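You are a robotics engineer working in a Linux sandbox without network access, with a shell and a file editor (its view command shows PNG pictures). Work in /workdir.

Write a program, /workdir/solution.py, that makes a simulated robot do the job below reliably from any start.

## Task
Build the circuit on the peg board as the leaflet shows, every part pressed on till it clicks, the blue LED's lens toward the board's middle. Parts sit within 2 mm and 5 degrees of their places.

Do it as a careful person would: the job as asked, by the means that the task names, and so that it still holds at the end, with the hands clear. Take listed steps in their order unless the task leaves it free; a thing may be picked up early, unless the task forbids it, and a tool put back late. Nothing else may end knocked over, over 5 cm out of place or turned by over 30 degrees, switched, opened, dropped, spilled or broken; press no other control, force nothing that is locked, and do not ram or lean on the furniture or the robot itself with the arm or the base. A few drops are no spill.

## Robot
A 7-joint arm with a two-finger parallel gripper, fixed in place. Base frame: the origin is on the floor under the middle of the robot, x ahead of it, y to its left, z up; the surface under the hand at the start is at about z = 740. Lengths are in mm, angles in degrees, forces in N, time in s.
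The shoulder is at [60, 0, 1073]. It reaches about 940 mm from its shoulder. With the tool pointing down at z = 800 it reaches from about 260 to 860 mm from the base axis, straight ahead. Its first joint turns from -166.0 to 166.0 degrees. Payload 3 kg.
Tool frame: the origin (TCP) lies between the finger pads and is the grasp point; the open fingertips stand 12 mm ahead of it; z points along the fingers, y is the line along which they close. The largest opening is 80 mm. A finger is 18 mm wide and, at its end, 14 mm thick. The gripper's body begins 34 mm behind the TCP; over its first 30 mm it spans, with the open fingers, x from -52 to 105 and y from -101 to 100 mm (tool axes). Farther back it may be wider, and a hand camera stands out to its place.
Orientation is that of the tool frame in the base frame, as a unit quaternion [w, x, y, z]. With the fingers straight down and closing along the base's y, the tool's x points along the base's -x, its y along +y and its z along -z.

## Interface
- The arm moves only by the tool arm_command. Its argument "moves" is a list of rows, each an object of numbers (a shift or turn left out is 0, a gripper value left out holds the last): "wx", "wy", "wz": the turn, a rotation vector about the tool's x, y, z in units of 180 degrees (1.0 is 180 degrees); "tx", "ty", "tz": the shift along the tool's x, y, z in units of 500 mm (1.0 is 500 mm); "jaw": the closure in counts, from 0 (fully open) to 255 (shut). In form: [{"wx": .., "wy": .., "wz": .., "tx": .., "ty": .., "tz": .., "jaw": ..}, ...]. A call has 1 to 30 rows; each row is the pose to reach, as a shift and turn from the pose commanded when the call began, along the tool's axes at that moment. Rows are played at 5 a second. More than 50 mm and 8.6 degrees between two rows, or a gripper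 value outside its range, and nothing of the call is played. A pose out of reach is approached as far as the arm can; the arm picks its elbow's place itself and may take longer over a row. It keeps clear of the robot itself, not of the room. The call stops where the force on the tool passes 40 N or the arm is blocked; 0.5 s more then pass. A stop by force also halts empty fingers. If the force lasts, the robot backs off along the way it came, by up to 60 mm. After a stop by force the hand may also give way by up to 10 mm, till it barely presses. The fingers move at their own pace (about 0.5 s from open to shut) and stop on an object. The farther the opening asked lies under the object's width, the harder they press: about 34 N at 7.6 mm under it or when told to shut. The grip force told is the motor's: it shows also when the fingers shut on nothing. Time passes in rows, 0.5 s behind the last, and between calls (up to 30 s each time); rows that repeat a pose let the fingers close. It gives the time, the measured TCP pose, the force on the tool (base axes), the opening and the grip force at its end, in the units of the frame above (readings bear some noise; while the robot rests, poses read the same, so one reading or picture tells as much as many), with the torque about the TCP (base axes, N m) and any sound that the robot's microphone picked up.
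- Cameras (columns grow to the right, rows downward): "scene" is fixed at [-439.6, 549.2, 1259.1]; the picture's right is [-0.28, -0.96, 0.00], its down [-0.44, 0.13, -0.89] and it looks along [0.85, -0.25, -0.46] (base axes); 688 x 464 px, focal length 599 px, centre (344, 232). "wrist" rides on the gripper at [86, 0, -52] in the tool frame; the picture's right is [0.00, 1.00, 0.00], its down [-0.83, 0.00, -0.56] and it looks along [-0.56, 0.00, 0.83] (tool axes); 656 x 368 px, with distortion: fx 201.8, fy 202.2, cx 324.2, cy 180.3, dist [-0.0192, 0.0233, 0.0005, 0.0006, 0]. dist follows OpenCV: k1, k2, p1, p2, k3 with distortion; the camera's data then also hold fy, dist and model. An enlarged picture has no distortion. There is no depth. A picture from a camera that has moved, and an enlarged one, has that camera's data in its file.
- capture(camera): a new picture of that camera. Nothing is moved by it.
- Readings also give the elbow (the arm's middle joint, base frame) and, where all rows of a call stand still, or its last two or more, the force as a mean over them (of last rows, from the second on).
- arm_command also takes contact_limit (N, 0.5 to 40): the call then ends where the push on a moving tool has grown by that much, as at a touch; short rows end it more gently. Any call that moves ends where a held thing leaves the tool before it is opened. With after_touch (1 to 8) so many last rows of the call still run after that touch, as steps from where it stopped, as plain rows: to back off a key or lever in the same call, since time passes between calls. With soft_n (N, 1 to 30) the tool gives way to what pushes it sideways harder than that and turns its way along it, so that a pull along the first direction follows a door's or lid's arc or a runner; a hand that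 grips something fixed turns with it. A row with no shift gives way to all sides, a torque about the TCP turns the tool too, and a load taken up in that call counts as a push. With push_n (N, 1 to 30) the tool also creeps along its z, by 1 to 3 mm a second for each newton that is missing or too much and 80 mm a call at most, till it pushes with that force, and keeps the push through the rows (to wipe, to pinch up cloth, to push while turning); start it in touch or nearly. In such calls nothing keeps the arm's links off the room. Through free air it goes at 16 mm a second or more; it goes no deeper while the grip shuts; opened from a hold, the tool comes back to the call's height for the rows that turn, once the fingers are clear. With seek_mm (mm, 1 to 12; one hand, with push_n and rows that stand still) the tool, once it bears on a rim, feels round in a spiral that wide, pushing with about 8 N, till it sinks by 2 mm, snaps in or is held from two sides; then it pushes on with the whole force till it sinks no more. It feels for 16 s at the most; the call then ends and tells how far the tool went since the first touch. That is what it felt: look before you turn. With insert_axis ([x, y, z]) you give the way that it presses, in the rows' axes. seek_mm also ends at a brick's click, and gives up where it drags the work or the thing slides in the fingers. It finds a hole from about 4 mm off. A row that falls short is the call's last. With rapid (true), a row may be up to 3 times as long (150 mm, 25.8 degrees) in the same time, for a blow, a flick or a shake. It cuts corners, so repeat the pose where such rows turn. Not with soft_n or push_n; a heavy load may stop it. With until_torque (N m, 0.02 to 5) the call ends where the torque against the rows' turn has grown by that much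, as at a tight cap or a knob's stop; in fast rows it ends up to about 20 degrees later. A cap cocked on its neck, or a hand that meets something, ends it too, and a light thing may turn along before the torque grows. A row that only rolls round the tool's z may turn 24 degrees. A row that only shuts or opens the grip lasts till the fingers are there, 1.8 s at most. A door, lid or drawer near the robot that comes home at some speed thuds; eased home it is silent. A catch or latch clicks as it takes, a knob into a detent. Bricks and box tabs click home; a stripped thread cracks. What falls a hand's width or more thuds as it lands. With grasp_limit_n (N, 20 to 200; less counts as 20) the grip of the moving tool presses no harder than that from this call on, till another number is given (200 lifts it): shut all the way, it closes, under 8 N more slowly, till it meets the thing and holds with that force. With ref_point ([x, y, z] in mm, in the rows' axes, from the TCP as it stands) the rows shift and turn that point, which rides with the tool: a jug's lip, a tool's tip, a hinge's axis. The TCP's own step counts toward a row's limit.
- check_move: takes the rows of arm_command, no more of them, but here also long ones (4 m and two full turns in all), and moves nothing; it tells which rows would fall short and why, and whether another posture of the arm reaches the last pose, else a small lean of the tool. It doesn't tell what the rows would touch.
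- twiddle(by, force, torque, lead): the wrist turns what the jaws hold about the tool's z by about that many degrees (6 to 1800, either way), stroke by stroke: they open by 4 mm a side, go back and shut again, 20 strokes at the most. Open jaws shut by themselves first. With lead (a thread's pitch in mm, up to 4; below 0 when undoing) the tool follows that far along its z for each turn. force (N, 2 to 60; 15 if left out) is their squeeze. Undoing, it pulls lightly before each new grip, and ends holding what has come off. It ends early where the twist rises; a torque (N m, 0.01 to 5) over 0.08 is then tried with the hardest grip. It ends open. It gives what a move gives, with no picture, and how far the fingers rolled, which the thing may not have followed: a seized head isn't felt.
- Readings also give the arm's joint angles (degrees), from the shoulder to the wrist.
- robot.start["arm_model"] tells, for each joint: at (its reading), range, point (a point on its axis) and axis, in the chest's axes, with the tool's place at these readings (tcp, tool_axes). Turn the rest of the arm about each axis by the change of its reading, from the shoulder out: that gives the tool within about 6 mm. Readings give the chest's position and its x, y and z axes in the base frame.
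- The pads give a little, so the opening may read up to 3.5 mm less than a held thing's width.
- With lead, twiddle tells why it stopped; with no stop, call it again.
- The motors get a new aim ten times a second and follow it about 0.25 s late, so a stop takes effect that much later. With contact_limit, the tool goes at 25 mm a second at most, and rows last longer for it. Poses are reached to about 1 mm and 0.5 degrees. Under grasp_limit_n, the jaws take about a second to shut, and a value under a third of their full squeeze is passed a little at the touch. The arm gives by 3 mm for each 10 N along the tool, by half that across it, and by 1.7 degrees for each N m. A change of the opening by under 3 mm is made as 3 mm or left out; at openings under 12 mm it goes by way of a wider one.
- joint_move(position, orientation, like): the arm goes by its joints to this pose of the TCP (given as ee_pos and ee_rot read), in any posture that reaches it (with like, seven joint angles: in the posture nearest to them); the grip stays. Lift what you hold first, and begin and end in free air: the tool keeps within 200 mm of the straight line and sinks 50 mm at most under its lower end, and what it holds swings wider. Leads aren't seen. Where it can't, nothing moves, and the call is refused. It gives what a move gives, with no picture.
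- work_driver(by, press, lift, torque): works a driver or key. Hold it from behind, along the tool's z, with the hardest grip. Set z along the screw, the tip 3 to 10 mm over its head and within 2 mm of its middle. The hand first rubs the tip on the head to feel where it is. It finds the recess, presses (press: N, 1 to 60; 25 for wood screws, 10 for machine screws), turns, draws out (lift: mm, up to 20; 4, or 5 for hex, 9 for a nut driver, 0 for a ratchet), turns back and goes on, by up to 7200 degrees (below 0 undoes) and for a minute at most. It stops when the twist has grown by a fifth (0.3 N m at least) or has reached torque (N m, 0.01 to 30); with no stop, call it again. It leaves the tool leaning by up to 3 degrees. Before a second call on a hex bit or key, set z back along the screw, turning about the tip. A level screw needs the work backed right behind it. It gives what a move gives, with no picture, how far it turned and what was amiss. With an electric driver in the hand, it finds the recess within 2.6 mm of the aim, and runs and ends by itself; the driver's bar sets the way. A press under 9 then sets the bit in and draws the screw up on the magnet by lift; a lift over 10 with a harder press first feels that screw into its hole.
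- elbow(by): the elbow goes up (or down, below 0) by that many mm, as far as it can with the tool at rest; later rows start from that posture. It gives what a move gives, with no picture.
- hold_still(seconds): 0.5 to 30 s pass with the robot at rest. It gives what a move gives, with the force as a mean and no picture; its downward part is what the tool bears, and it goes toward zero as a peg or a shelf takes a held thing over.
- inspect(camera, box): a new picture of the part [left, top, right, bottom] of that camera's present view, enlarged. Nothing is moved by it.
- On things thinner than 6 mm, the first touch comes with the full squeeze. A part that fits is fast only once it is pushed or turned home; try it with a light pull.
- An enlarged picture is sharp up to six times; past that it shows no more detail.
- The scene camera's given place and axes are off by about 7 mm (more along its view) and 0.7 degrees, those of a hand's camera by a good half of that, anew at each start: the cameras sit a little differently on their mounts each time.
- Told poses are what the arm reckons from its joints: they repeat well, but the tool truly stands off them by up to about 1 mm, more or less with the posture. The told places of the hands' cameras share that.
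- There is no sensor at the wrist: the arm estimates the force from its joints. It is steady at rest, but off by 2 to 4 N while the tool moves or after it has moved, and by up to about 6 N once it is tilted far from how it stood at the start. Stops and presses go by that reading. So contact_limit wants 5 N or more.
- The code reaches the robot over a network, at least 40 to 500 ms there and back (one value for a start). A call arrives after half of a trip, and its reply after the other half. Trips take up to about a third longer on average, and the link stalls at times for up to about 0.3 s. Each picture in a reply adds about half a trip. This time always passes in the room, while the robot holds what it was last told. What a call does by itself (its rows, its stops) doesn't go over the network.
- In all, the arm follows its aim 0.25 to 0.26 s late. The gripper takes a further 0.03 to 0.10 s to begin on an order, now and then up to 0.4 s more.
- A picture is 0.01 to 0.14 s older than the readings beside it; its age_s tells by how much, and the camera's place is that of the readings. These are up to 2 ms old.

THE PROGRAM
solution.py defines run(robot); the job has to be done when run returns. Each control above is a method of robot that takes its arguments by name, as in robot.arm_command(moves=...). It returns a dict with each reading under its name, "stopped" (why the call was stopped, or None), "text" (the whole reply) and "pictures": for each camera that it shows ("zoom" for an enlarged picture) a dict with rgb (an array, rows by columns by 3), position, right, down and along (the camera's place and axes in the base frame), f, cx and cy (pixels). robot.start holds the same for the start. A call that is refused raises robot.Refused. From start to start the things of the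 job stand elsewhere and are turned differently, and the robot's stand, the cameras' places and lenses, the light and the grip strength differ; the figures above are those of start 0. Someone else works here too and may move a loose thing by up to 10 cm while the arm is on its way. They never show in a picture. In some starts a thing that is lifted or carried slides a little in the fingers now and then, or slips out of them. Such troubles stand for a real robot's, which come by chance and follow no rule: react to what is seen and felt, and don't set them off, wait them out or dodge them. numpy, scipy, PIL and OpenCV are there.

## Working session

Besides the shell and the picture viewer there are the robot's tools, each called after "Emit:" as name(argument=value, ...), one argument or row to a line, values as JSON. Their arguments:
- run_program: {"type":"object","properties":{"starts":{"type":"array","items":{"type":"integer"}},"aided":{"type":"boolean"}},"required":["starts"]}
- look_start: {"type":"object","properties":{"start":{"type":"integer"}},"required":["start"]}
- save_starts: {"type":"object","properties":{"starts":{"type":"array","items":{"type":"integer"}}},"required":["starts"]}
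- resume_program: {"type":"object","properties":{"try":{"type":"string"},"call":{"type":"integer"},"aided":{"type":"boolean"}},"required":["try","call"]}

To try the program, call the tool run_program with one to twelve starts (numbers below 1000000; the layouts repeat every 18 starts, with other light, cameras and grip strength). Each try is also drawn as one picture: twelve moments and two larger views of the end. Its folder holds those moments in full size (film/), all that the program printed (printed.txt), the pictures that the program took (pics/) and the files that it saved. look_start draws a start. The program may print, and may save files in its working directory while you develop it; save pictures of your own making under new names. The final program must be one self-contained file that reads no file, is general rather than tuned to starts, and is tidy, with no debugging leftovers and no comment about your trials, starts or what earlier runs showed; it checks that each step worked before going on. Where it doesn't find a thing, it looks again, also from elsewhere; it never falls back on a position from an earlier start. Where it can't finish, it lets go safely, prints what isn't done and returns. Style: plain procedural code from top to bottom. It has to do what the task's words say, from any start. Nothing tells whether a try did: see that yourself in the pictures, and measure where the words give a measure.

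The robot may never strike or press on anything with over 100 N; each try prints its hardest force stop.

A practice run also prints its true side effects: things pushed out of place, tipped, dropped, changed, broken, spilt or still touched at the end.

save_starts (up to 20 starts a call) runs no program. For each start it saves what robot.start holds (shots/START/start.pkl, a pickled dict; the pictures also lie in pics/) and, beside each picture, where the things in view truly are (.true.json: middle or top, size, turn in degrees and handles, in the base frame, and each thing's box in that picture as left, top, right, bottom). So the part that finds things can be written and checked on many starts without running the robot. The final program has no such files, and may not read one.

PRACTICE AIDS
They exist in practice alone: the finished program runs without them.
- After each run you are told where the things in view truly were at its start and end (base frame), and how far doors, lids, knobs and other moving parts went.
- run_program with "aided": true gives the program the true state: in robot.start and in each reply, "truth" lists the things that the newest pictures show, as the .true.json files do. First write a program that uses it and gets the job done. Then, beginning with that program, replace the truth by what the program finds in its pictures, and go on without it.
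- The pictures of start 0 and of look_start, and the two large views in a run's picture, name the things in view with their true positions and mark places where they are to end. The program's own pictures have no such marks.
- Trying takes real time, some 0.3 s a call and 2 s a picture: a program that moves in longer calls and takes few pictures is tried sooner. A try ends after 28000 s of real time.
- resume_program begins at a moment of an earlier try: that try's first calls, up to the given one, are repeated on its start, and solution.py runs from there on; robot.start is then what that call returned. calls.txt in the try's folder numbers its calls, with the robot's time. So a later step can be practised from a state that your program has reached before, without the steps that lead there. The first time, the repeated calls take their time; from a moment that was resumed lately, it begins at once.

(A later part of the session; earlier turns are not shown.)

```bash
cd /workdir && cat src/a_geom.py src/b_shapes.py src/c_arm.py
```

```text
"""Builds the press-stud circuit of the leaflet on the peg board.

The hand camera is calibrated on the board. Then the parts are fetched level by level: each is
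measured where it lies, laid flat first if it cannot be taken as it is, measured again in the
fingers over its place, seated, pressed till it snaps, and checked. Lengths are in mm, angles in
degrees, poses are 4 x 4 matrices in the robot's base frame.
"""
from itertools import product
from types import SimpleNamespace

import cv2
import numpy as np
from numpy.linalg import inv, norm
from scipy.optimize import least_squares
from scipy.spatial import ConvexHull
from scipy.spatial.transform import Rotation

# ---------------------------------------------------------------- poses


def pose(position=(0, 0, 0), rotation=None):
    T = np.eye(4)
    T[:3, 3] = position
    if rotation is not None:
        T[:3, :3] = rotation
    return T


def step(v):
    """Pose from a shift and a rotation vector."""
    return pose(v[:3], cv2.Rodrigues(np.radians(np.array(v[3:6], float)))[0])


def unstep(T):
    return np.r_[T[:3, 3], Rotation.from_matrix(T[:3, :3]).as_rotvec(degrees=True)]


def turn(axis, angle):
    return step(np.r_[0, 0, 0, angle * np.eye(3)["xyz".index(axis)]])


def lift(height):
    return pose((0, 0, height))


def apply(T, points):
    return np.asarray(points, float) @ T[:3, :3].T + T[:3, 3]


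def unit(v):
    return v / (norm(v, axis=-1, keepdims=True) + 1e-9)


def heading(v):
    return float(np.degrees(np.arctan2(v[1], v[0])))


def angle_between(a, b):
    return float(np.degrees(np.arctan2(norm(np.cross(a, b)), np.dot(a, b))))


def tilt_of(T):
    return angle_between(T[:3, 2], (0, 0, 1))


DOWN = turn("y", 180)


# ---------------------------------------------------------------- shapes
# A solid is convex. An edge sample lies between two faces and shows where just one of them faces
# the camera; its tint weighs the picture's channels so that the inner side reads higher.

EDGE = np.dtype([("at", float, 3), ("along", float, 3), ("out", float, 3), ("faces", float, (2, 3)),
                 ("tint", float, 4), ("width", float)])
RED, GREEN, BLUE, THING = np.eye(4)
LIGHT = (RED + GREEN + BLUE) / 3


def rectangle(hx, hy, x=0.0, y=0.0):
    return np.array([(hx, -hy), (hx, hy), (-hx, hy), (-hx, -hy)]) + np.array((x, y), float)


def octagon(hx, hy, cut, x=0.0, y=0.0):
    half = np.array([(hx, cut - hy), (hx, hy - cut), (hx - cut, hy), (cut - hx, hy)])
    return np.vstack([half, -half]) + np.array((x, y), float)


def circle(r, x=0.0, y=0.0, sides=16):
    angles = np.arange(sides) * 2 * np.pi / sides
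    return np.stack([x + r * np.cos(angles), y + r * np.sin(angles)], 1)


def prism(outline, *heights):
    return np.vstack([np.c_[outline, np.full(len(outline), z)] for z in heights])


def spaced(a, b, gap):
    count = max(1, round(norm(b - a) / gap))
    return a + np.outer((np.arange(count) + 0.5) / count, b - a)


def marks(outline, z, tint, width=0.0, gap=2.0, up=1):
    """Samples along a printed outline (anticlockwise) or stroke that faces up or down; width makes it a drawn line."""
    corners = prism(np.asarray(outline, float), z)
    pairs = zip(corners, np.roll(corners, -1, 0)) if len(corners) > 2 else [corners]
    return np.array([(at, unit(b - a), np.cross(unit(b - a), (0, 0, 1)), ((0, 0, up), (0, 0, -up)), tint, width)
                     for a, b in pairs for at in spaced(a, b, gap)], EDGE)


def solid(*corners):
    """The convex hull of the corners, with samples along its edges."""
    hull = ConvexHull(np.vstack(corners))
    gap, rows = max(3.0, np.ptp(hull.points, axis=0).max() / 50), []
    for i, j in ((i, j) for i, row in enumerate(hull.neighbors) for j in row if i < j):
        faces = hull.equations[[i, j], :3]
        if faces[0] @ faces[1] < 0.999:
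            a, b = hull.points[np.intersect1d(hull.simplices[i], hull.simplices[j])]
            rows += [(at, unit(b - a), unit(faces.sum(0)), faces, THING, 0) for at in spaced(a, b, gap)]
    edges, corners = np.array(rows, EDGE), hull.points[hull.vertices]
    return SimpleNamespace(corners=corners, points=np.vstack([corners, edges["at"]]), edges=edges,
                           planes=np.unique(hull.equations.round(4), axis=0))


def placed(T, solids):
    back = inv(T)
    return [SimpleNamespace(corners=apply(T, s.corners), points=apply(T, s.points), planes=s.planes @ back)
            for s in solids]


def crossings(solids, points, eye):
    """Whether the solids lie before, and behind, each point as seen from the eye."""
    planes = np.vstack([s.planes for s in solids])
    firsts = np.cumsum([0] + [len(s.planes) for s in solids[:-1]])
    height = points @ planes[:, :3].T + planes[:, 3] + 0.1
    rate = (eye - points) @ planes[:, :3].T + 1e-9
    enter = np.maximum.reduceat(np.where(rate < 0, -height / rate, -np.inf), firsts, 1)
    leave = np.minimum.reduceat(np.where(rate > 0, -height / rate, np.inf), firsts, 1)
    return ((enter < leave) & (leave > 0) & (enter < 1)).any(1), ((enter < leave) & (enter < 0)).any(1)


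def outside(s, points):
    """How far the points lie outside a solid; below zero inside it."""
    return (np.atleast_2d(points) @ s.planes[:, :3].T + s.planes[:, 3]).max(1)


def clearance(these, those, enough=10.0):
    """The least distance between two sets of solids, as far as it is under enough."""
    low, high = np.array([s.corners.min(0) for s in those]), np.array([s.corners.max(0) for s in those])
    for s in these:
        for k in np.flatnonzero(((low < s.corners.max(0) + enough) & (high > s.corners.min(0) - enough)).all(1)):
            enough = min(enough, outside(those[k], s.points).min(), outside(s, those[k].points).min())
            if enough < 0:
                return enough
    return enough


# ---------------------------------------------------------------- the hand

MOUNT = pose((86.2, 0, -52.4)) @ turn("y", -34.2) @ turn("z", 90)
FINGER = [solid(prism(rectangle(8.2, 7, 0, 7), 12), prism(rectangle(9, 7.5, 0, 7.5), -7)),
          solid(prism(rectangle(9, 3.8, 0, 11.2), -6), prism(rectangle(10.5, 6.3, 0, 20.3), -23)),
          solid(prism(rectangle(10.5, 7.8, 0, 18.8), -22, -35))]
BODY = [solid(prism(rectangle(22, 101), -34, -107)),
        solid(prism(rectangle(53, 45), -45, -107)),
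        solid(prism(rectangle(33, 32, 63), -48), prism(rectangle(39, 32, 69), -67, -107)),
        solid(prism(circle(46), -107), prism(circle(62), -170, -270))]
STRAIGHTEST_ELBOW = 33.0


def fingers(T, opening):
    finger = pose((0, opening / 2, 0))
    return placed(T @ finger, FINGER) + placed(T @ turn("z", 180) @ finger, FINGER)


# ---------------------------------------------------------------- the arm

SPARE = np.array([(4, 4, 4, 27, 50, 7, 4), (-4, -4, -4, -6, -50, -4, -4)])  # left unused at the ends of the joints' ranges


def told_pose(reading):
    w, x, y, z = reading["ee_rot"]
    return pose(reading["ee_pos"], Rotation.from_quat([x, y, z, w]).as_matrix())


def tool_pose(job):
    """Where the tool is, in the frame that the hand camera measures in."""
    return pose(-job.shift) @ told_pose(job.reading)


def azimuth(job, point):
    return heading(np.asarray(point)[:2] - job.shoulder[:2])


def radius(job, point):
    return float(norm(np.asarray(point)[:2] - job.shoulder[:2]))


def lean_and_twist(job, T):
    """A tool orientation as a lean from straight down, and a twist within the wrist's range."""
    axis = np.cross((0, 0, -1), T[:3, 2])
    lean = axis / max(norm(axis), 1e-9) * angle_between((0, 0, -1), T[:3, 2])
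    upright = inv(step(np.r_[0, 0, 0, lean])) @ T @ DOWN
    facing = azimuth(job, T[:3, 3])
    return lean, facing + (heading(upright[:3, 0]) - facing + 135) % 360 - 135


def line(job, A, B, stride=45.0):
    """Poses from A (left out) to B, spaced as the arm's rows may be."""
    (lean_a, twist_a), (lean_b, twist_b) = lean_and_twist(job, A), lean_and_twist(job, B)
    turned = norm(lean_b - lean_a) + abs(twist_b - twist_a)
    count = max(1, int(np.ceil(max(norm(B[:3, 3] - A[:3, 3]) / stride, turned / min(8.0, stride)))))
    poses = []
    for f in np.arange(1, count + 1) / count:
        place = (1 - f) * A[:3, 3] + f * B[:3, 3]
        lean, twist = (1 - f) * lean_a + f * lean_b, (1 - f) * twist_a + f * twist_b
        poses.append(step(np.r_[place, lean]) @ turn("z", twist) @ DOWN)
    return poses


def aim_of(job):
    return pose(-job.shift) @ job.aim


def play(job, poses, opening=None, pressing=False, **options):
    """Runs the tool through poses. False if the arm was stopped or fell short."""
    for first in range(0, len(poses), 21):
        chunk = [pose(job.shift) @ T for T in poses[first:first + 21]]
        rows = []
        for T in chunk:
            v = unstep(inv(job.aim) @ T) / (500, 500, 500, 180, 180, 180)
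            rows.append(dict(zip(("tx", "ty", "tz", "wx", "wy", "wz"), map(float, v))))
            if opening is not None:
                rows[-1]["jaw"] = int(np.clip(round(255 * (1 - opening / 80)), 0, 255))
        job.reading = job.robot.arm_command(moves=rows, **options)
        job.heard += str(job.reading.get("heard", ""))
        job.aim = chunk[-1]
        miss = unstep(inv(job.aim) @ told_pose(job.reading))
        job.miss = miss  #dbg
        if job.reading["stopped"] and "asked" not in job.reading["stopped"]: note("STOP", job.reading["stopped"][:70], tool_pose(job)[:3, 3], miss[:3], job.reading["ft_force"], len(chunk), job.heard)  #dbg
        short = not pressing and (norm(miss[:3]) > 3.5 or norm(miss[3:]) > 2)
        if job.reading["stopped"] or short:
            job.aim = told_pose(job.reading)
            return False
    return True


def move(job, T, opening=None, stride=45.0, **options):
    return play(job, line(job, aim_of(job), T, stride) + [T], opening, **options)


def settle(job, T):
    """Moves to T and trims away the error that the joints' friction leaves."""
    goal = T
    for _ in range(4):
        if not move(job, goal, stride=10):
            return False
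        miss = unstep(inv(tool_pose(job)) @ T)
        if norm(miss[:2]) < 0.35 and abs(miss[2]) < 0.6 and norm(miss[3:]) < 0.35:
            break
        goal = goal @ step(0.8 * miss)
    return True


def set_jaws(job, opening, **options):
    play(job, [aim_of(job)] * 3, opening, pressing=True, **options)


def arm_pose(job, joints):
    """The tool's pose at these joint angles, and each joint's axis and a point on it."""
    model = job.arm_model
    T, axes, points = pose(job.chest), [], []
    for angle, at, point, axis in zip(joints, model["at"], model["point"], model["axis"]):
        axes.append(T[:3, :3] @ axis)
        points.append(apply(T, point))
        R = cv2.Rodrigues(np.radians(angle - at) * np.array(axis))[0]
        T = T @ pose(point - R @ point, R)
    return T @ pose(model["tcp"], np.transpose(model["tool_axes"])), np.array(axes), np.array(points)


def posture(job, T):
    """The height of the wrist's underside in an elbow-up posture that reaches T with room to spare, or None."""
    low, high = np.transpose(job.arm_model["range"]) + SPARE
    facing = azimuth(job, T[:3, 3])
    joints = np.clip([facing, 35, 0, 95, 0, 50, facing - lean_and_twist(job, T)[1]], low, high)
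    before = np.inf
    for _ in range(40):
        now, axes, points = arm_pose(job, joints)
        spin = cv2.Rodrigues(T[:3, :3] @ now[:3, :3].T)[0].ravel()
        error = np.r_[T[:3, 3] - now[:3, 3], 300 * spin]
        if norm(error) < 1:
            return points[5, 2] + min(0, 90 * axes[5, 2]) - 52
        if abs(before - norm(error)) < 0.01 * norm(error):
            break
        before = norm(error)
        J = np.hstack([np.cross(axes, now[:3, 3] - points), 300 * axes]).T
        push = J.T @ error
        weight = np.where(((joints <= low) & (push < 0)) | ((joints >= high) & (push > 0)), 0.0, 1.0)
        weight[2] *= 0.05
        change = np.degrees(weight * (J.T @ np.linalg.solve((J * weight) @ J.T + 100 * np.eye(6), error)))
        joints = np.clip(joints + change * min(1, 20 / (np.abs(change).max() + 1e-9)), low, high)
        if abs(joints[2]) > 25:
            break
    return None


def by_joints(job, T):
    """Takes the arm by its joints to an easy, elbow-up posture at T. False if it cannot get there."""
    T, facing = pose(job.shift) @ T, azimuth(job, T[:3, 3])
    x, y, z, w = map(float, Rotation.from_matrix(T[:3, :3]).as_quat())
    like = [facing, 0, 0, 110, 0, 60, float(facing - lean_and_twist(job, T)[1])]
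    joints = job.reading["joint angles"]  #dbg
    try:
        job.reading = job.robot.joint_move(position=T[:3, 3].tolist(), orientation=[w, x, y, z], like=like)
    except job.robot.Refused as why:  #dbg
        note("by joints refused", why)  #dbg
        return False  #dbg
    except job.robot.Refused:
        return False
    note("by joints", np.round(joints), np.round(job.reading["joint angles"]), job.reading["stopped"], unstep(inv(T) @ told_pose(job.reading)))  #dbg
    job.aim = told_pose(job.reading) if job.reading["stopped"] else T
    return not job.reading["stopped"]


def unwind(job):
    """The upper arm winds round as the tool goes about, and the elbow sags. High over the table, this undoes it."""
    if abs(job.reading["joint angles"][2]) > 20:
        by_joints(job, aim_of(job))


def untangle(job):
    """Frees an arm that has run into the ends of its joints, by taking it high over the table."""
    move(job, lift(60) @ aim_of(job))
    facing = pose((*job.shoulder[:2], job.table + 250)) @ turn("z", azimuth(job, job.aim[:3, 3]))
    return any(by_joints(job, facing @ pose((reach, 0, 0)) @ DOWN) for reach in (450, 380, 520))
```

```bash
cd /workdir && cat src/d_pics.py src/e_board.py src/g_travel.py; cat dev.py
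```

```text
# ---------------------------------------------------------------- pictures


def view_of(picture):
    """A picture with its camera; a fourth channel is kept for telling things from background."""
    axes = np.stack([picture["right"], picture["down"], picture["along"]], 1)
    told = pose(picture["position"], Rotation.from_matrix(axes).as_matrix())
    image = np.dstack([picture["rgb"], np.zeros(picture["rgb"].shape[:2])]).astype(np.float32)
    return SimpleNamespace(told=told, pose=told, f=picture["f"], image=image,
                           centre=np.array([picture["cx"], picture["cy"]]) - 0.5,
                           clear=np.ones(image.shape[:2], np.float32))


def pixels(view, points, T=np.eye(4)):
    """Where points, given in the frame T, appear in the view."""
    q = apply(inv(view.pose) @ T, points)
    return view.centre + view.f * q[..., :2] / np.maximum(q[..., 2:], 1.0)


def sample(image, at, border=cv2.BORDER_REPLICATE):
    at = np.clip(at, -9999, 9999).astype(np.float32)
    return cv2.remap(image, at[..., 0], at[..., 1], cv2.INTER_LINEAR, borderMode=border)


def covered(view, solids, grow=0):
    """The pixels that these solids cover."""
    mask = np.zeros(view.clear.shape, np.uint8)
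    for s in solids:
        ahead = s.points[apply(inv(view.pose), s.points)[:, 2] > 10]
        if len(ahead):
            cv2.fillConvexPoly(mask, cv2.convexHull(np.round(4 * pixels(view, ahead)).astype(np.int32)), 1, shift=2)
    return cv2.dilate(mask, np.ones((2 * grow + 1,) * 2, np.uint8)) > 0


def take_view(job, middle, zoom, past_load=True):
    """An enlarged hand-camera picture about a point that is given in parts of the whole picture's sides."""
    size = np.array(job.robot.start["pictures"]["wrist"]["rgb"].shape[1::-1])
    middle = np.clip(middle, 0.5 / zoom, 1 - 0.5 / zoom)
    box = [int(round(x)) for side in (-0.5, 0.5) for x in size * (middle + side / zoom)]
    view = view_of(job.robot.inspect(camera="wrist", box=box)["pictures"]["zoom"])
    view.pose = view.told @ job.correction
    view.tool = view.told @ inv(MOUNT)
    view.opening = job.reading["opening"]
    view.clear[covered(view, fingers(view.tool, view.opening), round(view.f / 130))] = 0
    view.clear[max(0, int(pixels(view, (24, 0, -32), view.tool)[1])):] = 0
    if job.load and past_load:
        view.clear[covered(view, placed(view.tool @ job.load.held, job.load.kind.solids), round(view.f / 50))] = 0
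    job.shift = np.array(job.reading["ee_pos"]) - view.tool[:3, 3]
    return view


def look(job, points, zoom=6.0, past_load=True):
    """An enlarged hand-camera picture that just holds the given points."""
    lens = job.robot.start["pictures"]["wrist"]
    q = apply(inv(tool_pose(job) @ MOUNT @ job.correction), points)
    at = (lens["cx"], lens["cy"]) + lens["f"] * q[:, :2] / np.maximum(q[:, 2:], 20.0)
    at = np.clip(at / lens["rgb"].shape[1::-1], 0, 1)
    return take_view(job, (at.min(0) + at.max(0)) / 2, 1 / max(np.ptp(at, axis=0).max(), 1 / zoom), past_load)


def camera_at(job, target, distance, twist, slant, aside=0.0):
    """The tool pose that sets the camera so far from the target, its sight so far off the vertical."""
    facing = turn("z", azimuth(job, target) + twist)
    eye = np.asarray(target) + apply(facing @ turn("y", -slant), (0, aside, distance))
    tool = facing @ turn("y", np.clip(18 - slant, -20, 20)) @ DOWN
    return pose(eye - apply(tool, MOUNT[:3, 3])) @ tool


def top_view(view, frame, half, scale):
    """The view laid out on the plane of a frame (columns along x, rows along y), and where it is valid."""
    x, y = np.meshgrid(*(np.arange(int(2 * n * scale)) / scale - n for n in half))
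    ground = np.stack([x, y, np.zeros_like(x)], -1)
    at = pixels(view, ground, frame)
    ahead = apply(inv(view.pose) @ frame, ground)[..., 2] > 30
    return sample(view.image, at), ahead & (sample(view.clear, at, cv2.BORDER_CONSTANT) > 0.99)


def stencil(polygon, angle, scale):
    """A polygon, turned by angle, drawn as an averaging kernel."""
    half = int(np.ceil(norm(polygon, axis=1).max() * scale)) + 1
    kernel = np.zeros((2 * half + 1,) * 2, np.uint8)
    corners = half + scale * polygon @ turn("z", angle)[:2, :2].T
    cv2.fillConvexPoly(kernel, np.round(16 * corners).astype(np.int32), 255, cv2.LINE_AA, 4)
    return kernel.astype(np.float32) / kernel.sum()


def peak(score, frame, half, scale, angle):
    """The best value of a map over a top view, and the pose that it stands for."""
    row, column = np.unravel_index(np.argmax(score), score.shape)
    return score[row, column], frame @ pose((column / scale - half[0], row / scale - half[1], 0)) @ turn("z", angle)


# ---------------------------------------------------------------- fitting a model to pictures


def sightings(view, model, T, reach):
    """Seeks the model's visible edges within reach of where the pose T puts them.

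    Gives the model points that were found, the normal (camera axes) of the plane of sight that
    each should lie in, their pixels per mm, and how many were sought.
    """
    seen_from = inv(T) @ view.pose
    edges, eye = model.edges, seen_from[:3, 3]
    facing = np.einsum("nij,nj->ni", edges["faces"], unit(eye - edges["at"]))
    edges = edges[(facing.prod(1) < 0) & ((edges["tint"][:, 3] > 0) | (facing[:, 0] > 0.15))]
    at = pixels(view, edges["at"], T)
    if len(edges):
        before, behind = crossings(model.solids, edges["at"], eye)
        clear = sample(view.clear, at[None], cv2.BORDER_CONSTANT)[0] > 0.99
        keep = clear & ~before & ~(behind & (edges["tint"][:, 3] > 0))
        edges, at = edges[keep], at[keep]
    if not len(edges):
        return np.zeros((0, 3)), np.zeros((0, 3)), np.zeros(0), 0
    along = unit(pixels(view, edges["at"] + 0.1 * edges["along"], T) - at)
    normal = along[:, ::-1] * (1, -1)
    spread = (normal * (pixels(view, edges["at"] + 0.1 * edges["out"], T) - at)).sum(1) * 10
    normal *= np.where(spread < 0, -1, 1)[:, None]
    scale = view.f / np.maximum(apply(inv(seen_from), edges["at"])[:, 2], 1)
    span = np.maximum(reach * scale, 1.5)
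    ramp = np.linspace(-1, 1, 2 * int(np.clip(1.5 * np.median(span), 4, 30)) + 1)
    drawn = edges["width"][:, None] > 0
    apart = np.maximum(np.where(drawn[:, 0], 1.6, 1.0), np.maximum(edges["width"] * np.abs(spread) * 0.9, span / 20))

    def profile(side):
        where = at[:, None] + (np.outer(span, ramp) + side * apart[:, None])[..., None] * normal[:, None]
        colours = sum(sample(view.image, where + k * along[:, None]) for k in (-0.8, 0.8)) / 2
        return np.einsum("nkc,nc->nk", colours, edges["tint"])

    inner, middle, outer = profile(-1), profile(0), profile(1)
    response = np.where(drawn, middle - (inner + outer) / 2, inner - outer)
    strength = (response - drawn * np.abs(inner - outer) / 4) / (np.abs(middle).mean(1, keepdims=True) + 20)
    crest = (response >= np.roll(response, 1, 1)) & (response >= np.roll(response, -1, 1)) & (np.abs(ramp) < 1)
    merit = crest * (strength > 0.06) * np.minimum(strength, 0.3 + 0.2 * strength) * (1 - 0.4 * ramp ** 2)
    rows, best = np.arange(len(edges)), np.clip(np.argmax(merit, 1), 1, len(ramp) - 2)
    left, top, right = (response[rows, best + k] for k in (-1, 0, 1))
    between = np.clip(0.5 * (left - right) / np.minimum(left - 2 * top + right, -1e-6), -0.5, 0.5)
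    hit = at + (span * (ramp[best] + between * (ramp[1] - ramp[0])))[:, None] * normal
    planes = np.c_[normal, -(normal * (hit - view.centre)).sum(1) / view.f]
    found = merit[rows, best] > 0
    return edges["at"][found], planes[found], scale[found], len(edges)


def agreement(views, model, T, reach):
    """How many of the model's edge samples the views show within reach, and how many they ought to show."""
    found = [sightings(view, model, T, reach) for view in views]
    return sum(len(f[0]) for f in found), sum(f[3] for f in found)


def fit(views, model, T, reaches, stiffness=(0.1,) * 6, frame=None):
    """Refines a pose, held to its start by a stiffness along and about its own axes or a frame's.

    Gives the pose and the share of the edges that agree with it.
    """
    axes = np.eye(6) if frame is None else np.kron(np.eye(2), (inv(frame) @ T)[:3, :3])
    start, spring, share = T, axes.T @ np.diag(np.square(stiffness)) @ axes, 0.0
    for reach in reaches:
        found = [sightings(view, model, T, reach) for view in views]
        points, scale = np.vstack([f[0] for f in found]), np.concatenate([f[2] for f in found])
        if len(points) < 8:
            return T, 0.0
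        planes = np.vstack([np.c_[f[1], np.zeros(len(f[1]))] @ inv(view.pose) for f, view in zip(found, views)])
        for softness in (0.6, 0.3, 0.2):
            local = planes @ T
            miss = scale * ((local[:, :3] * points).sum(1) + local[:, 3])
            J = scale[:, None] * np.c_[local[:, :3], np.radians(np.cross(points, local[:, :3]))]
            weighted = J.T / (1 + (miss / np.maximum(0.4, softness * reach * scale)) ** 2)
            T = T @ step(-np.linalg.solve(weighted @ J + spring, weighted @ miss + spring @ unstep(inv(start) @ T)))
        share = (np.abs(miss) < np.maximum(0.7, 0.4 * scale)).sum() / sum(f[3] for f in found)
    return T, share


# ---------------------------------------------------------------- the board
# Its frame lies in the middle of the printed sheet, x toward column 9 and y toward row P.

TABLE = 740.0  # roughly
SHEET = 12.9  # the printed sheet over the table
BATTERY_OUTLINE = rectangle(32.4, 40.05, -90.47)


def peg(name):
    return np.array([28 * (int(name[1]) - 4.5), 28 * (3 - "PQRSTUV".index(name[0])), 0.0])


def board_model():
    edges = [marks(rectangle(145, 103), 0.1, LIGHT, gap=4), marks(BATTERY_OUTLINE, 0, -LIGHT, 0.7, 3)]
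    for a, b in (("P2", "Q2"), ("U2", "V2"), ("P4", "P9"), ("V4", "V9"), ("R5", "T5"), ("R7", "T7"), ("R9", "T9")):
        half = np.abs(peg(a) - peg(b))[:2] / 2
        outline = octagon(*(half + np.where(half > 0, 8.54, 8.0)), 4.11, *(peg(a) + peg(b))[:2] / 2)
        edges.append(marks(outline, 0, -LIGHT, 0.7, 3))
    return SimpleNamespace(edges=np.concatenate(edges), solids=[solid(prism(rectangle(155, 113), -0.3, -SHEET))])


BOARD = board_model()
PEGS = solid(prism(rectangle(143, 101), 0, 5.85))


def spot_board(view, frame, half, scale):
    """A rough pose of the board in one view: a light sheet with a dark rim on all four sides."""
    image, valid = top_view(view, frame, half, scale)
    shade = np.log(image @ LIGHT.astype(np.float32) + 10)
    darkest = cv2.erode(shade, np.ones((3, 3)))
    peaks = []
    for angle in range(0, 180, 4):
        sides = []
        for hx, hy, x, y in ((0, 85, 145, 0), (0, 85, -145, 0), (125, 0, 0, 103), (125, 0, 0, -103)):
            def strip(picture, out, width):
                centre = np.array((x, y)) * (1 + out / norm((x, y)))
                return cv2.filter2D(picture, -1, stencil(rectangle(hx or width, hy or width, *centre), angle, scale))
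            sides.append(strip(shade, -14, 8) - strip(darkest, 5, 3))
        seen = cv2.filter2D(valid.astype(np.float32), -1, stencil(rectangle(150, 108), angle, scale))
        peaks.append(peak((np.min(sides, 0) + np.mean(sides, 0)) * (seen > 0.8), frame, half, scale, angle))
    return max(peaks, key=lambda p: p[0])[1]


def built_board(job):
    """The board with the parts that are on it, as a model to fit."""
    edges = [BOARD.edges]
    for place in job.done:
        printed, R = place.kind.print.edges[::2].copy(), place.pose[:3, :3]
        printed["at"] = apply(place.pose, printed["at"])
        printed["along"], printed["out"] = printed["along"] @ R.T, printed["out"] @ R.T
        edges.append(printed)
    return SimpleNamespace(edges=np.concatenate(edges), solids=BOARD.solids + solids_of(job.done))


def board_near(job, target):
    """Seeks the board around a point from above. Gives its pose and the view that shows it, or None."""
    if not 300 < radius(job, target) < 850 or not move(job, camera_at(job, target, 380, 0, 20)):
        return None
    rough = spot_board(look(job, prism(circle(270, *target[:2]), target[2])), pose(target), (380, 380), 0.4)
    if norm(rough[:2, 3] - target[:2]) < 200:
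        move(job, camera_at(job, rough[:3, 3], 300, 0, 15))
    view = look(job, apply(rough, prism(rectangle(175, 135), 0)))
    fits = [fit([view], built_board(job), rough @ turn("z", flip), (14, 10, 6, 3, 2, 1, 1)) for flip in (0, 180)]
    T, share = max(fits, key=lambda f: f[1])
    return (T, view) if share > 0.55 else None


def find_board(job):
    """Seeks the board where the scene camera suggests, and then where the hand camera does as it turns."""
    home = aim_of(job)
    level = pose((*home[:2, 3], TABLE + SHEET))
    found = board_near(job, spot_board(view_of(job.robot.start["pictures"]["scene"]), level, (700, 700), 0.25)[:3, 3])
    for twist in (0, 90, -90, 180):
        if not found:
            move(job, pose(home[:3, 3]) @ turn("z", azimuth(job, home[:3, 3]) + twist) @ DOWN)
            found = board_near(job, spot_board(look(job, [level[:3, 3]], 1), level, (450, 450), 0.3)[:3, 3])
    return found


def slide_board(job, T):
    """Takes over the board's place and turn on the table from a measured pose."""
    job.board = job.board @ step(unstep(inv(job.board) @ T) * (1, 1, 0, 0, 0, 1))


def sight_board(job, views):
    """The board's pose as these views show it, or None if it is no longer where it was."""
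    T, share = fit(views, built_board(job), job.board, (4, 2, 1, 0.6), (0.1, 0.1, 3, 10, 10, 0.1))
    note("board", round(share, 2), unstep(inv(job.board) @ T), pic=(views[0], built_board(job), T) if share < 0.6 else None)  #dbg
    if share < 0.5:
        return None
    slide_board(job, T)
    return T


def follow_board(job):
    """Finds the board again after it has been moved."""
    move(job, lift(max(0, job.table + 150 - aim_of(job)[2, 3])) @ aim_of(job))
    found = board_near(job, job.board[:3, 3])
    note("follow board", found and unstep(inv(job.board) @ found[0]))  #dbg
    if found:
        slide_board(job, found[0])
    return bool(found)


def reconcile(job, found):
    """Sets the board's pose and the camera's place on the hand so that the sightings of all views agree."""
    def misses(x):
        rows = [x[6:] * (0.5, 0.5, 0.5, 2, 2, 2)]
        for view, (points, planes, scale, _) in found:
            rows.append(scale * (planes * apply(inv(view.told @ step(x[6:])) @ job.board @ step(x[:6]), points)).sum(1))
        return np.concatenate(rows)

    x = least_squares(misses, least_squares(misses, np.zeros(12)).x, loss="cauchy", f_scale=0.7).x
    job.board, job.correction = job.board @ step(x[:6]), step(x[6:])
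    job.table = job.board[2, 3] - SHEET


def calibrate(job, view):
    """Finds the camera's true place on the hand, and the board's, from several sides."""
    found, missed = [(view, sightings(view, BOARD, job.board, 0.8))], 0
    for stand in ((190, -70, 25), (190, 0, 45), (190, 80, 10), (190, 150, 5), (180, 0, -5), (260, 0, 10, 140), (260, 0, 10, -140)):
        tool = camera_at(job, job.board[:3, 3], *stand)
        if posture(job, tool) is not None and move(job, tool):
            view = look(job, apply(job.board, prism(rectangle(150, 108), 0)))
            T, share = max((fit([view], BOARD, job.board, (*wide, 10, 6, 3, 1.5, 0.8)) for wide in ((), (20, 14))), key=lambda f: f[1])
            note("calibrate", round(share, 2), unstep(inv(job.board) @ T), unstep(job.correction))  #dbg
            missed += share < 0.6
            if share >= 0.6:
                found.append((view, sightings(view, BOARD, T, 0.8)))
                reconcile(job, found)
    return len(found) > 3 and missed < 2


# ---------------------------------------------------------------- getting about

OVER = 82.0  # the tool's height over the table on its way


def reachable(job, T):
    key = (*np.round(T[:3, 3] / 8), *np.round(30 * T[:3, 1:3]).ravel())
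    if key not in job.reached:
        wound_up = abs(lean_and_twist(job, T)[1] - azimuth(job, T[:3, 3]) - 45) > 168
        job.reached[key] = not wound_up and (posture(job, T) or 0) > job.table + 70
    return job.reached[key]


def scenery(job):
    return [ground.solid for ground in job.grounds] + placed(job.board, BOARD.solids + [PEGS]) + job.tall


def route(job, start, end):
    """The plainest way between two poses on which the hand and its load stay clear and within reach, or nearly so."""
    carried = BODY + (placed(job.load.held, [solid(job.load.kind.corners)]) if job.load else [])
    corners = np.vstack([s.corners for s in carried])
    room = min(8, *(clearance(placed(P, carried), job.tall) - 0.1 for P in (start, end)))
    floor = min(job.table + 62, *(apply(P, corners)[:, 2].min() - 2 for P in (start, end)))
    ways = []
    for back, up, level in sorted(product((0, 40, 80, 120, 180), (0, 50), (0, 1)), key=lambda way: np.dot(way, (1, 1, 70))):
        stops = [pose((*-back * unit((P[:3, 3] - job.shoulder)[:2]), up)) @ P for P in (start, end)]
        if level:
            stops = [pose(P[:3, 3]) @ turn("z", lean_and_twist(job, P)[1]) @ DOWN for P in stops]
        way = [P for A, B in zip([start] + stops, stops + [end]) if not np.allclose(A, B) for P in line(job, A, B)]
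        hits = [clearance(placed(P, carried), job.tall) < room or apply(P, corners)[:, 2].min() < floor for P in way[:-1]]
        ways.append((5 * sum(hits) + sum(not reachable(job, P) for P in way[:-1]), way))
        if not ways[-1][0]:
            break
    if len(ways) > 1: note("route", back, up, level, min(w[0] for w in ways))  #dbg
    return min(ways, key=lambda way: way[0])[1]


def travel(job, T, opening=None):
    """Goes up, across at a height over the table, and down to T. False if it did not get there."""
    for _ in range(2):
        start = aim_of(job)
        up, over = (lift(max(0, job.table + OVER - P[2, 3])) @ P for P in (start, T))
        path = ([] if np.allclose(start, up) else line(job, start, up)) + route(job, up, over)
        arrived = play(job, path + [over] * 2, opening)
        if arrived and abs(job.reading["joint angles"][2]) > 30:
            j = job.reading["joint angles"]  #dbg
            job.reading = job.robot.elbow(by=300)
            note("elbow", np.round(j), np.round(job.reading["joint angles"]))  #dbg
        if arrived and (np.allclose(over, T) or move(job, T)):
            return True
        note("travel", str(job.reading["stopped"])[:60], tool_pose(job)[:3, 3], "for", T[:3, 3], "from", start[:3, 3], job.miss, np.round(job.reading["joint angles"]))  #dbg
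        if job.reading["stopped"]:
            break
        miss = unstep(inv(over) @ tool_pose(job))
        if not arrived and (norm(miss[:3]) > 20 or norm(miss[3:]) > 8):
            untangle(job)
    return False


def look_from_two_sides(job, target, half):
    """Two close views of a patch of the table, from left and right as far as the arm can get there."""
    patch = apply(pose(target) @ turn("z", azimuth(job, target)), prism(rectangle(*half), 0))
    distance, views = max(110 + 0.6 * max(half), 2.3 * half[0]), []
    sides = (1, -1) if azimuth(job, aim_of(job)[:3, 3]) > azimuth(job, target) else (-1, 1)
    for side in sides:
        for aside, slant in product((0.4, 0.2, 0, -0.2), (12, 25, 38, 50)):
            tool = camera_at(job, target, distance / np.cos(np.radians(slant)) ** 0.7, 0, slant, side * aside * distance)
            if clearance(placed(tool, BODY), job.tall, 16) > 15 and reachable(job, tool):
                travel(job, tool, 80)
                views.append(look(job, patch))
                mark_things(job, views[-1])
                break
    return views


import pickle as _pickle, time as _time
np.set_printoptions(precision=2, suppress=True, linewidth=200)
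def pack(v):
    d = dict(vars(v)); d['image'] = cv2.imencode('.png', v.image[..., :3].astype(np.uint8))[1]; d['clear'] = np.packbits(v.clear > .5)
    return {k: d[k] for k in ('told', 'pose', 'f', 'image', 'centre', 'clear', 'tool', 'opening') if k in d}
def unpack(d):
    v = SimpleNamespace(**d); rgb = cv2.imdecode(v.image, 1); h, w = rgb.shape[:2]
    v.image = np.dstack([rgb, np.zeros((h, w))]).astype(np.float32); v.clear = np.unpackbits(v.clear)[:h*w].reshape(h, w).astype(np.float32); return v
def dump(name, obj): _pickle.dump(obj, open(name + '.pkl', 'wb'))
def bgr(v): return v.image[..., 2::-1].clip(0, 255).astype(np.uint8).copy()
def overlay(v, model, T, im=None, col=(0, 255, 0), up=1):
    im = cv2.resize(bgr(v), None, fx=up, fy=up, interpolation=cv2.INTER_CUBIC) if im is None else im
    e = model.edges; eye = (inv(T) @ v.pose)[:3, 3]
    f = np.einsum("nij,nj->ni", e["faces"], eye - e["at"]); e = e[f.prod(1) < 0]
    e = e[~crossings(model.solids, e['at'], eye)[0]]
    for p in pixels(v, e['at'], T):
        if np.abs(p).max() < 3000: cv2.circle(im, tuple(int(round(16*((x+.5)*up-.5))) for x in p), 12, col, -1, cv2.LINE_AA, 4)
    return im
_LOG = dict(n=0, k=0, t0=_time.time())
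def note(*a, pic=None):
    txt = ' '.join(str(np.round(x, 2)) if isinstance(x, np.ndarray) and x.dtype.kind == 'f' or isinstance(x, list) and x and all(isinstance(y, float) for y in x) else str(x) for x in a)
    if pic is not None:
        _LOG['n'] += 1; txt += f" [{_LOG['n']}]"
        cv2.imwrite(f"o{_LOG['n']:03d}.jpg", overlay(*pic))
    with open('log.txt', 'a') as f: f.write(f"{_time.time() - _LOG['t0']:.0f} {txt}\n")
_take_view = take_view
def take_view(job, middle, zoom, past_load=True):
    v = _take_view(job, middle, zoom, past_load); _LOG['k'] = v.k = _LOG.get('k', 0) + 1
    st = {k: getattr(job, k) for k in ('board', 'correction', 'table', 'plan', 'leaflet', 'grounds', 'white', 'clutter', 'tall', 'perches', 'failed', 'doubt', 'shift') if hasattr(job, k)}
    st['loose'] = [(p.kind.name, p.pose) for p in job.loose]; st['done'] = [p.name for p in job.done]; st['seats'] = [p.pose for p in job.done]
    dump(f"v{_LOG['k']:03d}", dict(view=pack(v), state=st, n=_LOG['n'], time=job.reading['time']))
    return v

_identify = identify
def identify(job, views, frame, half, scale=0.5):
    n = len(job.loose); _identify(job, views, frame, half, scale)
    if _LOG['k']: open('scans.txt', 'a').write(repr((_LOG['k'] - len(views) + 1, len(views), frame.round(3).tolist(), [float(h) for h in half], [(p.kind.name, round(tilt_of(p.pose))) for p in job.loose[n:]])) + '\n')
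```

```bash
cd /workdir && cat src/f_table.py | head -150; cat rv.py; ls runs/035_start47 | head -20; cut -c1-200 runs/035_start47/log.txt | head -90
```

```text
# ---------------------------------------------------------------- the table

MAT = 6.0
LEAFLET = SimpleNamespace(edges=marks(rectangle(210, 148.5, 0, 148.5), 0, LIGHT, gap=8),
                          solids=[solid(prism(rectangle(210, 148.5, 0, 148.5), -0.3, -4))])
SPAN = (720, 400)


def hue_of(rgb):
    """Colour without brightness."""
    shares = rgb[..., :3] + 4
    return 3 * shares / shares.sum(-1, keepdims=True)


def usual(colours):
    """The colour that most of these pixels have."""
    some = colours[::1 + len(colours) // 400]
    near = norm(some[:, None] - some, axis=2) < 0.08
    return np.median(some[near[np.argmax(near.sum(1))]], 0)


def on_plan(job, mask, scale):
    """The points of the table for which a mask over its plan is set."""
    return apply(job.plan, np.c_[np.argwhere(mask)[:, ::-1] / scale - SPAN, np.zeros(mask.sum())])


def plan_mask(job, solids, scale, grow=0):
    mask = np.zeros((int(2 * SPAN[1] * scale), int(2 * SPAN[0] * scale)), np.uint8)
    for s in solids:
        corners = (apply(inv(job.plan), s.corners)[:, :2] + SPAN) * scale
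        cv2.fillConvexPoly(mask, cv2.convexHull(np.round(corners).astype(np.int32)), 1)
    return cv2.dilate(mask, np.ones((2 * round(grow * scale) + 1,) * 2, np.uint8)) > 0


def find_leaflet(job, views):
    """The leaflet and its stand as a solid: behind the board, a long foot where all views show paper."""
    frame, half, scale = job.plan @ pose((0, 250, 0)), (450, 250), 0.4
    paper = np.min([np.where(valid, cv2.dilate(np.log(image[..., 0] + 10), np.ones((5, 5))), 9)
                    for image, valid in (top_view(view, frame, half, scale) for view in views)], 0)
    paper[paper == 9] = np.median(paper[paper < 9])
    peaks = []
    for angle in range(-44, 45, 2):
        def strip(*shape):
            return cv2.filter2D(paper, -1, stencil(rectangle(*shape), angle, scale), borderType=cv2.BORDER_REPLICATE)
        inside = np.min([strip(25, 8, x, 10) for x in (-183, -65, 65, 183)], 0)
        outside = np.max([strip(205, 3, 0, -12), strip(6, 10, -228, 0), strip(6, 10, 228, 0)], 0)
        peaks.append(peak(inside - outside, frame, half, scale, angle))
    starts = [foot @ pose((x, -7, 5.5)) @ turn("x", 60)
              for _, foot in sorted(peaks, key=lambda p: -p[0])[:6] for x in (0, 18, -18, 36, -36)]
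    sheet, _ = max((fit(views, LEAFLET, T, (14, 10, 6, 4, 3), (0.1, 3, 0.1, 100, 3, 3)) for T in starts), key=lambda f: f[1])
    corners = apply(sheet, prism(rectangle(212, 150, 0, 148), 0))
    return solid(corners, np.c_[corners[:, :2] - np.outer(corners[:, 2] - job.table, sheet[:2, 2]) / 2, np.full(4, job.table)])


def find_grounds(job, views, scale=0.5):
    """The table top and the mats on it, each as a solid with its colour."""
    image, valid = 0, False
    for view in views[::-1]:
        view.clear[covered(view, [job.leaflet], 3)] = 0
        layer, seen = top_view(view, job.plan @ lift(MAT), SPAN, scale)
        image, valid = np.where(seen[..., None], layer, image), valid | seen
    hue = hue_of(cv2.GaussianBlur(image, (0, 0), 1))
    board = placed(job.board, BOARD.solids)
    job.white = usual(hue[valid & plan_mask(job, board, scale)])
    valid &= ~plan_mask(job, board, scale, 6)
    grounds, rest, top = [], valid & plan_mask(job, board, scale, 70), job.table
    for _ in range(3):
        colour = usual(hue[rest])
        alike = valid & (norm(hue - colour, axis=2) < max(0.04, 0.45 * norm(colour - job.white)))
        count, labels, sizes, _ = cv2.connectedComponentsWithStats(
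            cv2.morphologyEx(alike.astype(np.uint8), cv2.MORPH_OPEN, np.ones((3, 3))), connectivity=4)
        areas = sizes[1:, 4] / scale ** 2
        if count < 2 or areas.max() < 15000:
            break
        keep = 1 + np.flatnonzero(areas > 5000 if not grounds else areas == areas.max())
        points = on_plan(job, np.isin(labels, keep), scale)[:, :2].astype(np.float32)
        outline = cv2.boxPoints(cv2.minAreaRect(points)) if grounds else cv2.convexHull(points)[:, 0]
        grounds.append(SimpleNamespace(solid=solid(prism(outline, top, top - 20)), colour=colour, top=top))
        if len(grounds) == 1:
            valid &= plan_mask(job, [grounds[0].solid], scale, 10)
            rest = valid & plan_mask(job, board, scale, 280) & ~alike
        else:
            rest &= ~plan_mask(job, [grounds[-1].solid], scale, 4)
        top = job.table + MAT
    return grounds


def find_walls(job):
    """A wall along each edge of the table that faces neither the robot nor the scene camera."""
    corners = cv2.boxPoints(cv2.minAreaRect(np.float32(job.grounds[0].solid.corners[:, :2])))
    watchers = np.array([job.shoulder, job.robot.start["pictures"]["scene"]["position"]])[:, :2]
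    walls = []
    for a, b in zip(corners, np.roll(corners, -1, 0)):
        out = 200 * unit(a + b - 2 * corners.mean(0))
        if ((watchers - a) @ out < 0).all():
            walls.append(solid(prism(np.array([a, b, b + out, a + out]), job.table, job.table + 600)))
    return walls


def look_over_table(job):
    """Wide views from over the board and from either side of it, each in four enlarged quarters."""
    views = []
    for aside, distance in ((0, 470), (-250, 400), (250, 400)):
        target = apply(job.plan, np.r_[(aside, -90) + min(job.doubt, 3) * job.dice.uniform(-20, 20, 2), 0])
        target[:2] += max(0, 430 - radius(job, target)) * job.plan[:2, 1]
        move(job, camera_at(job, target, distance, 0, 8), 80)
        unwind(job)
        views += [take_view(job, middle, 1.96) for middle in product((0, 1), repeat=2)]
    return views


def square(side):
    return np.ones((2 * int(side / 2) + 1,) * 2, np.uint8)


def vivid(job, ground):
    """Whether grey parts stand out against this ground by its colour."""
    return norm(ground.colour - job.white) > 0.14


def mark_things(job, view):
    """Fills the view's fourth channel with how unlike the table and its mats each pixel is."""
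    smooth = cv2.GaussianBlur(view.image, (0, 0), 0.8)
    hue, shade = hue_of(smooth), smooth[..., :3].mean(2)
    scale = view.f / (view.pose[2, 3] - job.table)
    table, *mats = [np.uint8(covered(view, [ground.solid])) for ground in job.grounds]
    view.known = (table > 0) & (view.clear > 0)
    view.known &= ~covered(view, [job.leaflet] + placed(job.board, BOARD.solids) + solids_of(job.done, job.board), round(scale))
    places = [cv2.erode(sum(mats, 0 * table), square(16 * scale)) == 0] + [cv2.dilate(m, square(10 * scale)) > 0 for m in mats]
    unlike = np.full(view.clear.shape, np.inf)
    for ground, there in zip(job.grounds, places):
        off = norm(hue - ground.colour, axis=2) / max(0.14, norm(ground.colour - job.white))
        bare = there & view.known & (off < 0.3)
        if not vivid(job, ground) and bare.sum() > 500:
            black = np.float32((off < 1.3) * (1.7 - 3.3 * shade / np.median(shade[bare])))
            off = np.maximum(off, cv2.morphologyEx(black, cv2.MORPH_OPEN, square(5 * scale)))  # but no strip of shadow
        unlike = np.minimum(unlike, np.where(there, off, np.inf))
    keep_things(view, np.clip((unlike - 0.35) / 0.5, 0, 1), scale)


def keep_things(view, thing, scale):
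    """Stores a map of things as the view's fourth channel, without specks and holes."""
    sealed = cv2.morphologyEx(np.uint8((thing > 0.4) & view.known), cv2.MORPH_CLOSE, square(2 * scale))
    _, labels, sizes, _ = cv2.connectedComponentsWithStats(1 - sealed, connectivity=4)
    inner = cv2.erode(np.uint8((labels == 0) | (sizes[labels, 4] < 500 * scale ** 2)), square(3))
    view.image[..., 3] = 255 * cv2.morphologyEx(np.maximum(thing, inner), cv2.MORPH_OPEN, square(3))
from lib import *
import pickle, glob, sys
KINDS={k.name:k for k in (TWO,THREE,SIX,RESISTOR,SWITCH,FUSE,LED,CAPACITOR,LAMP,MOTOR,BATTERY,OVERTURNED)}
def load(run,k):
    d=pickle.load(open(f'runs/{run}/v{k:03d}.pkl','rb')); return unpack(d['view']), d
def job_at(run,k):
    v,d=load(run,k); s=int(run.split('start')[1])%18
    start=pickle.load(open(f'shots/{s}/start.pkl','rb'))
    job=new_job(SimpleNamespace(start=start)); st=dict(d['state'])
    st['loose']=[SimpleNamespace(kind=KINDS[n],pose=T) for n,T in st['loose']]
    st['done']=[p for p in places_of_circuit() if p.name in st['done']]
    for p in st['done']:
        if 'seats' in st: p.pose=st['seats'][d['state']['done'].index(p.name)]
    job.todo=[p for p in job.todo if p.name not in [q.name for q in st['done']]]
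    vars(job).update(st); job.aim=v.tool; job.shift=np.zeros(3)
    return job,v
def listing(run,a=1,b=999):
    for f in sorted(glob.glob(f'runs/{run}/v*.pkl'))[a-1:b]:
        d=pickle.load(open(f,'rb')); print(f[-7:-4],'n',d['n'],'t',round(d['time']),'f',round(d['view']['f']),d['view']['tool'][:3,3].round(),len(d['state']['loose']),len(d['state']['done']))
if __name__=='__main__': listing(sys.argv[1],int(sys.argv[2]),int(sys.argv[3]))
calls.txt
film
film.png
log.txt
o001.jpg
o002.jpg
o003.jpg
o004.jpg
o005.jpg
o006.jpg
pics
printed.txt
scans.txt
solution.py
v001.pkl
v002.pkl
v003.pkl
v004.pkl
v005.pkl
v006.pkl
20 calibrate 0.98 [ 3.06  0.17  0.06  0.18 -0.14  0.01] [0. 0. 0. 0. 0. 0.]
23 calibrate 0.94 [ 0.5  -0.4  -0.09 -0.09 -0.03  0.08] [-0.81 -1.57 -0.8   0.12 -0.13  0.01]
27 calibrate 0.99 [-0.19 -0.11  0.09  0.09 -0.07 -0.  ] [-0.02 -2.48  0.53  0.07 -0.36  0.1 ]
31 calibrate 0.98 [ 0.42  0.16 -0.04  0.07  0.06 -0.02] [-0.12 -2.82  0.64  0.03 -0.32  0.05]
37 calibrate 0.98 [-0.06  0.34  0.01  0.01 -0.14  0.04] [-0.16 -2.63  0.58  0.04 -0.37  0.16]
39 calibrate 0.99 [-0.08  0.04  0.42  0.01  0.01  0.01] [-0.27 -3.08  0.93 -0.   -0.3   0.05]
43 calibrate 0.98 [ 0.13  0.33  0.11  0.04  0.02 -0.01] [-0.46 -3.09  0.95 -0.01 -0.27  0.09]
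59 by joints [ 55.   7. -26. 108.   3.  75.  -2.] [ 35.   7.  -5. 108.   0.  75.  -0.] None [-0.52  0.23 -0.16  0.11 -0.23  0.2 ]
64 board 0.99 [-0.29  0.02  0.36  0.04  0.02 -0.02]
219 stock 20 of 20 clutter 0 grounds 3 lacking {}
224 board 0.98 [ 0.37  0.16 -0.12  0.03  0.04  0.03]
226 board 0.99 [-0.13 -0.04  0.12  0.03  0.    0.01]
226 == direct two-stud link P2-Q2 [260. 648. 754.] 0.0 22.0
230 hover 0.99 [-0.12 -0.05 -0.11]
241 gripped 12.0 33.6 [0.28 0.   6.91]
248 board 0.97 [ 0.18  0.22 -0.07  0.02  0.04 -0.03]
252 board 0.94 [-0.06 -0.05 -0.32  0.07 -0.02 -0.03]
253   in hand 0.96 [-0.46 -0.17 -0.76] [ 0.08 -0.15 -0.13]
264 press 10.3 snap None [ 0.2 -2.9 17.7] -0.6
265   truth [-0.01  0.14 -0.76]
272 board 0.98 [-0.16 -0.35 -0.18  0.01  0.02  0.06]
275 board 0.97 [ 0.18  0.19  0.15  0.03 -0.01 -0.01]
275   check 1.0 [-0.03  0.11 -0.56 -0.06] two-stud link P2-Q2
275 == direct two-stud link U2-V2 [116. 556. 754.] 0.0 22.0
280 hover 0.92 [ 0.34  0.03 -0.24]
290 gripped 12.0 34.0 [0.92 0.   7.36]
298 board 0.91 [-0.18 -0.01 -0.28  0.05  0.04  0.03]
302 board 0.82 [ 0.06 -0.01 -0.19  0.    0.02 -0.01]
303   in hand 1.0 [-0.66 -0.11 -1.23] [ 1.04 -0.49 -0.06]
315 press 10.3 snap None [ 0.  -2.4 22.6] -0.3
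317   truth [ 0.72  0.26 -0.43]
323 board 0.98 [ 0.11 -0.48 -0.02  0.02  0.01 -0.03]
326 board 0.96 [-0.31  0.32  0.12  0.01  0.01  0.01]
326   check 1.0 [-0.13 -0.26 -0.01  0.41] two-stud link U2-V2
326 == direct six-stud link P4-P9 [161. 697. 754.] 0.0 22.0
331 hover 0.98 [-0.71  0.25 -0.02]
341 gripped 12.0 34.0 [-0.43 -0.    6.08]
348 board 0.98 [ 0.79  0.03  0.18  0.    0.02 -0.01]
352 board 0.96 [-0.02  0.24  0.03  0.02  0.05 -0.  ]
353   in hand 0.95 [ 0.07 -0.16 -0.08] [ 0.11  0.04 -0.13]
359 press 10.3 snap None [-1.9 -3.2 19.9] -0.2
361   truth [-0.19 -0.32 -0.14]
368 board 0.92 [-0.42 -0.22 -0.02  0.01  0.03 -0.01]
370 board 0.92 [ 0.09  0.19 -0.07  0.01  0.    0.01]
370   check 1.0 [ 0.09  0.15 -0.56 -0.11] six-stud link P4-P9
370 == direct six-stud link V4-V9 [132. 665. 754.] 0.0 22.0
375 hover 0.99 [-0.19 -0.02 -0.  ]
384 gripped 12.0 34.1 [-0.2 -0.   6.8]
390 board 0.9 [-0.52 -0.49  0.04 -0.04  0.01  0.02]
394 board 0.84 [ 0.06  0.18 -0.15 -0.02 -0.01  0.01]
395   in hand 0.99 [-0.07 -0.16 -0.55] [-0.15  0.17  0.03]
406 press 10.3 snap None [ 0.3 -0.9 23.6] -0.2
408   truth [ 0.13  0.15 -0.35]
414 board 0.97 [ 0.16  0.16 -0.1  -0.04  0.03 -0.02]
417 board 0.97 [ 0.21 -0.16 -0.13 -0.01  0.03 -0.01]
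417   check 1.0 [ 0.07 -0.17 -0.75  0.03] six-stud link V4-V9
417 == direct three-stud link R5-T5 [ 27. 614. 754.] 0.0 22.0
421 hover 0.97 [ 0.07  0.13 -0.04]
429 gripped 12.0 34.2 [-0.25 -0.    6.56]
435 board 0.9 [-0.07  0.22  0.    0.02  0.04  0.01]
439 board 0.88 [ 0.12 -0.19 -0.14  0.05  0.01 -0.06]
440   in hand 0.98 [ 0.71 -0.15 -0.29] [-0.06  0.1   0.1 ]
448 press 10.3 snap None [-4.4 -6.7 20.8] 0.1
450   truth [-0.62  0.01  0.1 ]
456 board 0.95 [-0.3   0.07 -0.14  0.01  0.01  0.03]
458 board 0.98 [ 0.09 -0.11 -0.15  0.    0.01  0.01]
458   check 1.0 [ 0.13  0.05 -0.55  0.18] three-stud link R5-T5
459 == direct three-stud link R7-T7 [141. 598. 754.] 0.0 22.0
464 hover 0.98 [-0.16 -0.1   0.02]
472 gripped 12.0 33.5 [-0.16  0.    6.17]
480 board 0.92 [-0.03  0.32 -0.04  0.04  0.03 -0.01]
484 board 0.89 [ 0.19 -0.03 -0.09  0.06  0.03  0.  ]
485   in hand 0.95 [-0.69 -0.15 -0.06] [ 0.26  0.46 -0.15]
498 press 10.3 snap None [ 1.4  0.  18.3] -0.1
501   truth [ 0.22 -0.01 -0.19]
508 board 0.95 [-0.28 -0.31 -0.09  0.01  0.01 -0.05]
510 board 0.97 [ 0.15 -0.13  0.03  0.01  0.02  0.02]
510   check 1.0 [ 0.17  0.06 -0.65 -0.24] three-stud link R7-T7
510 == direct three-stud link R9-T9 [ 65. 668. 754.] 0.0 22.0
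515 hover 1.0 [-0.1   0.1   0.04]
524 gripped 12.1 34.2 [0.09 0.   6.13]
532 board 0.93 [ 0.06 -0.22  0.02 -0.    0.02  0.02]
536 board 0.78 [ 0.19  0.35 -0.18  0.05  0.    0.  ]
538   in hand 0.98 [ 0.3   0.03 -0.98] [ 2.52 -0.34 -0.19]
549 press 10.3 snap None [ 1.  -1.6 21.3] -0.1
551   truth [-0.41  0.11 -0.26]
561 board 0.95 [-0.37  0.14 -0.06  0.01  0.01 -0.  ]
564 board 0.96 [ 0.09 -0.37  0.03  0.02  0.02 -0.03]
564   check 1.0 [-0.36 -0.05 -0.6   0.43] three-stud link R9-T9
567 == transfer battery [140. 795. 753.] tilt 6 [1. 0. 0.] [ 0. 29.  5.] 67.8 cost 3.4 lean 20
```

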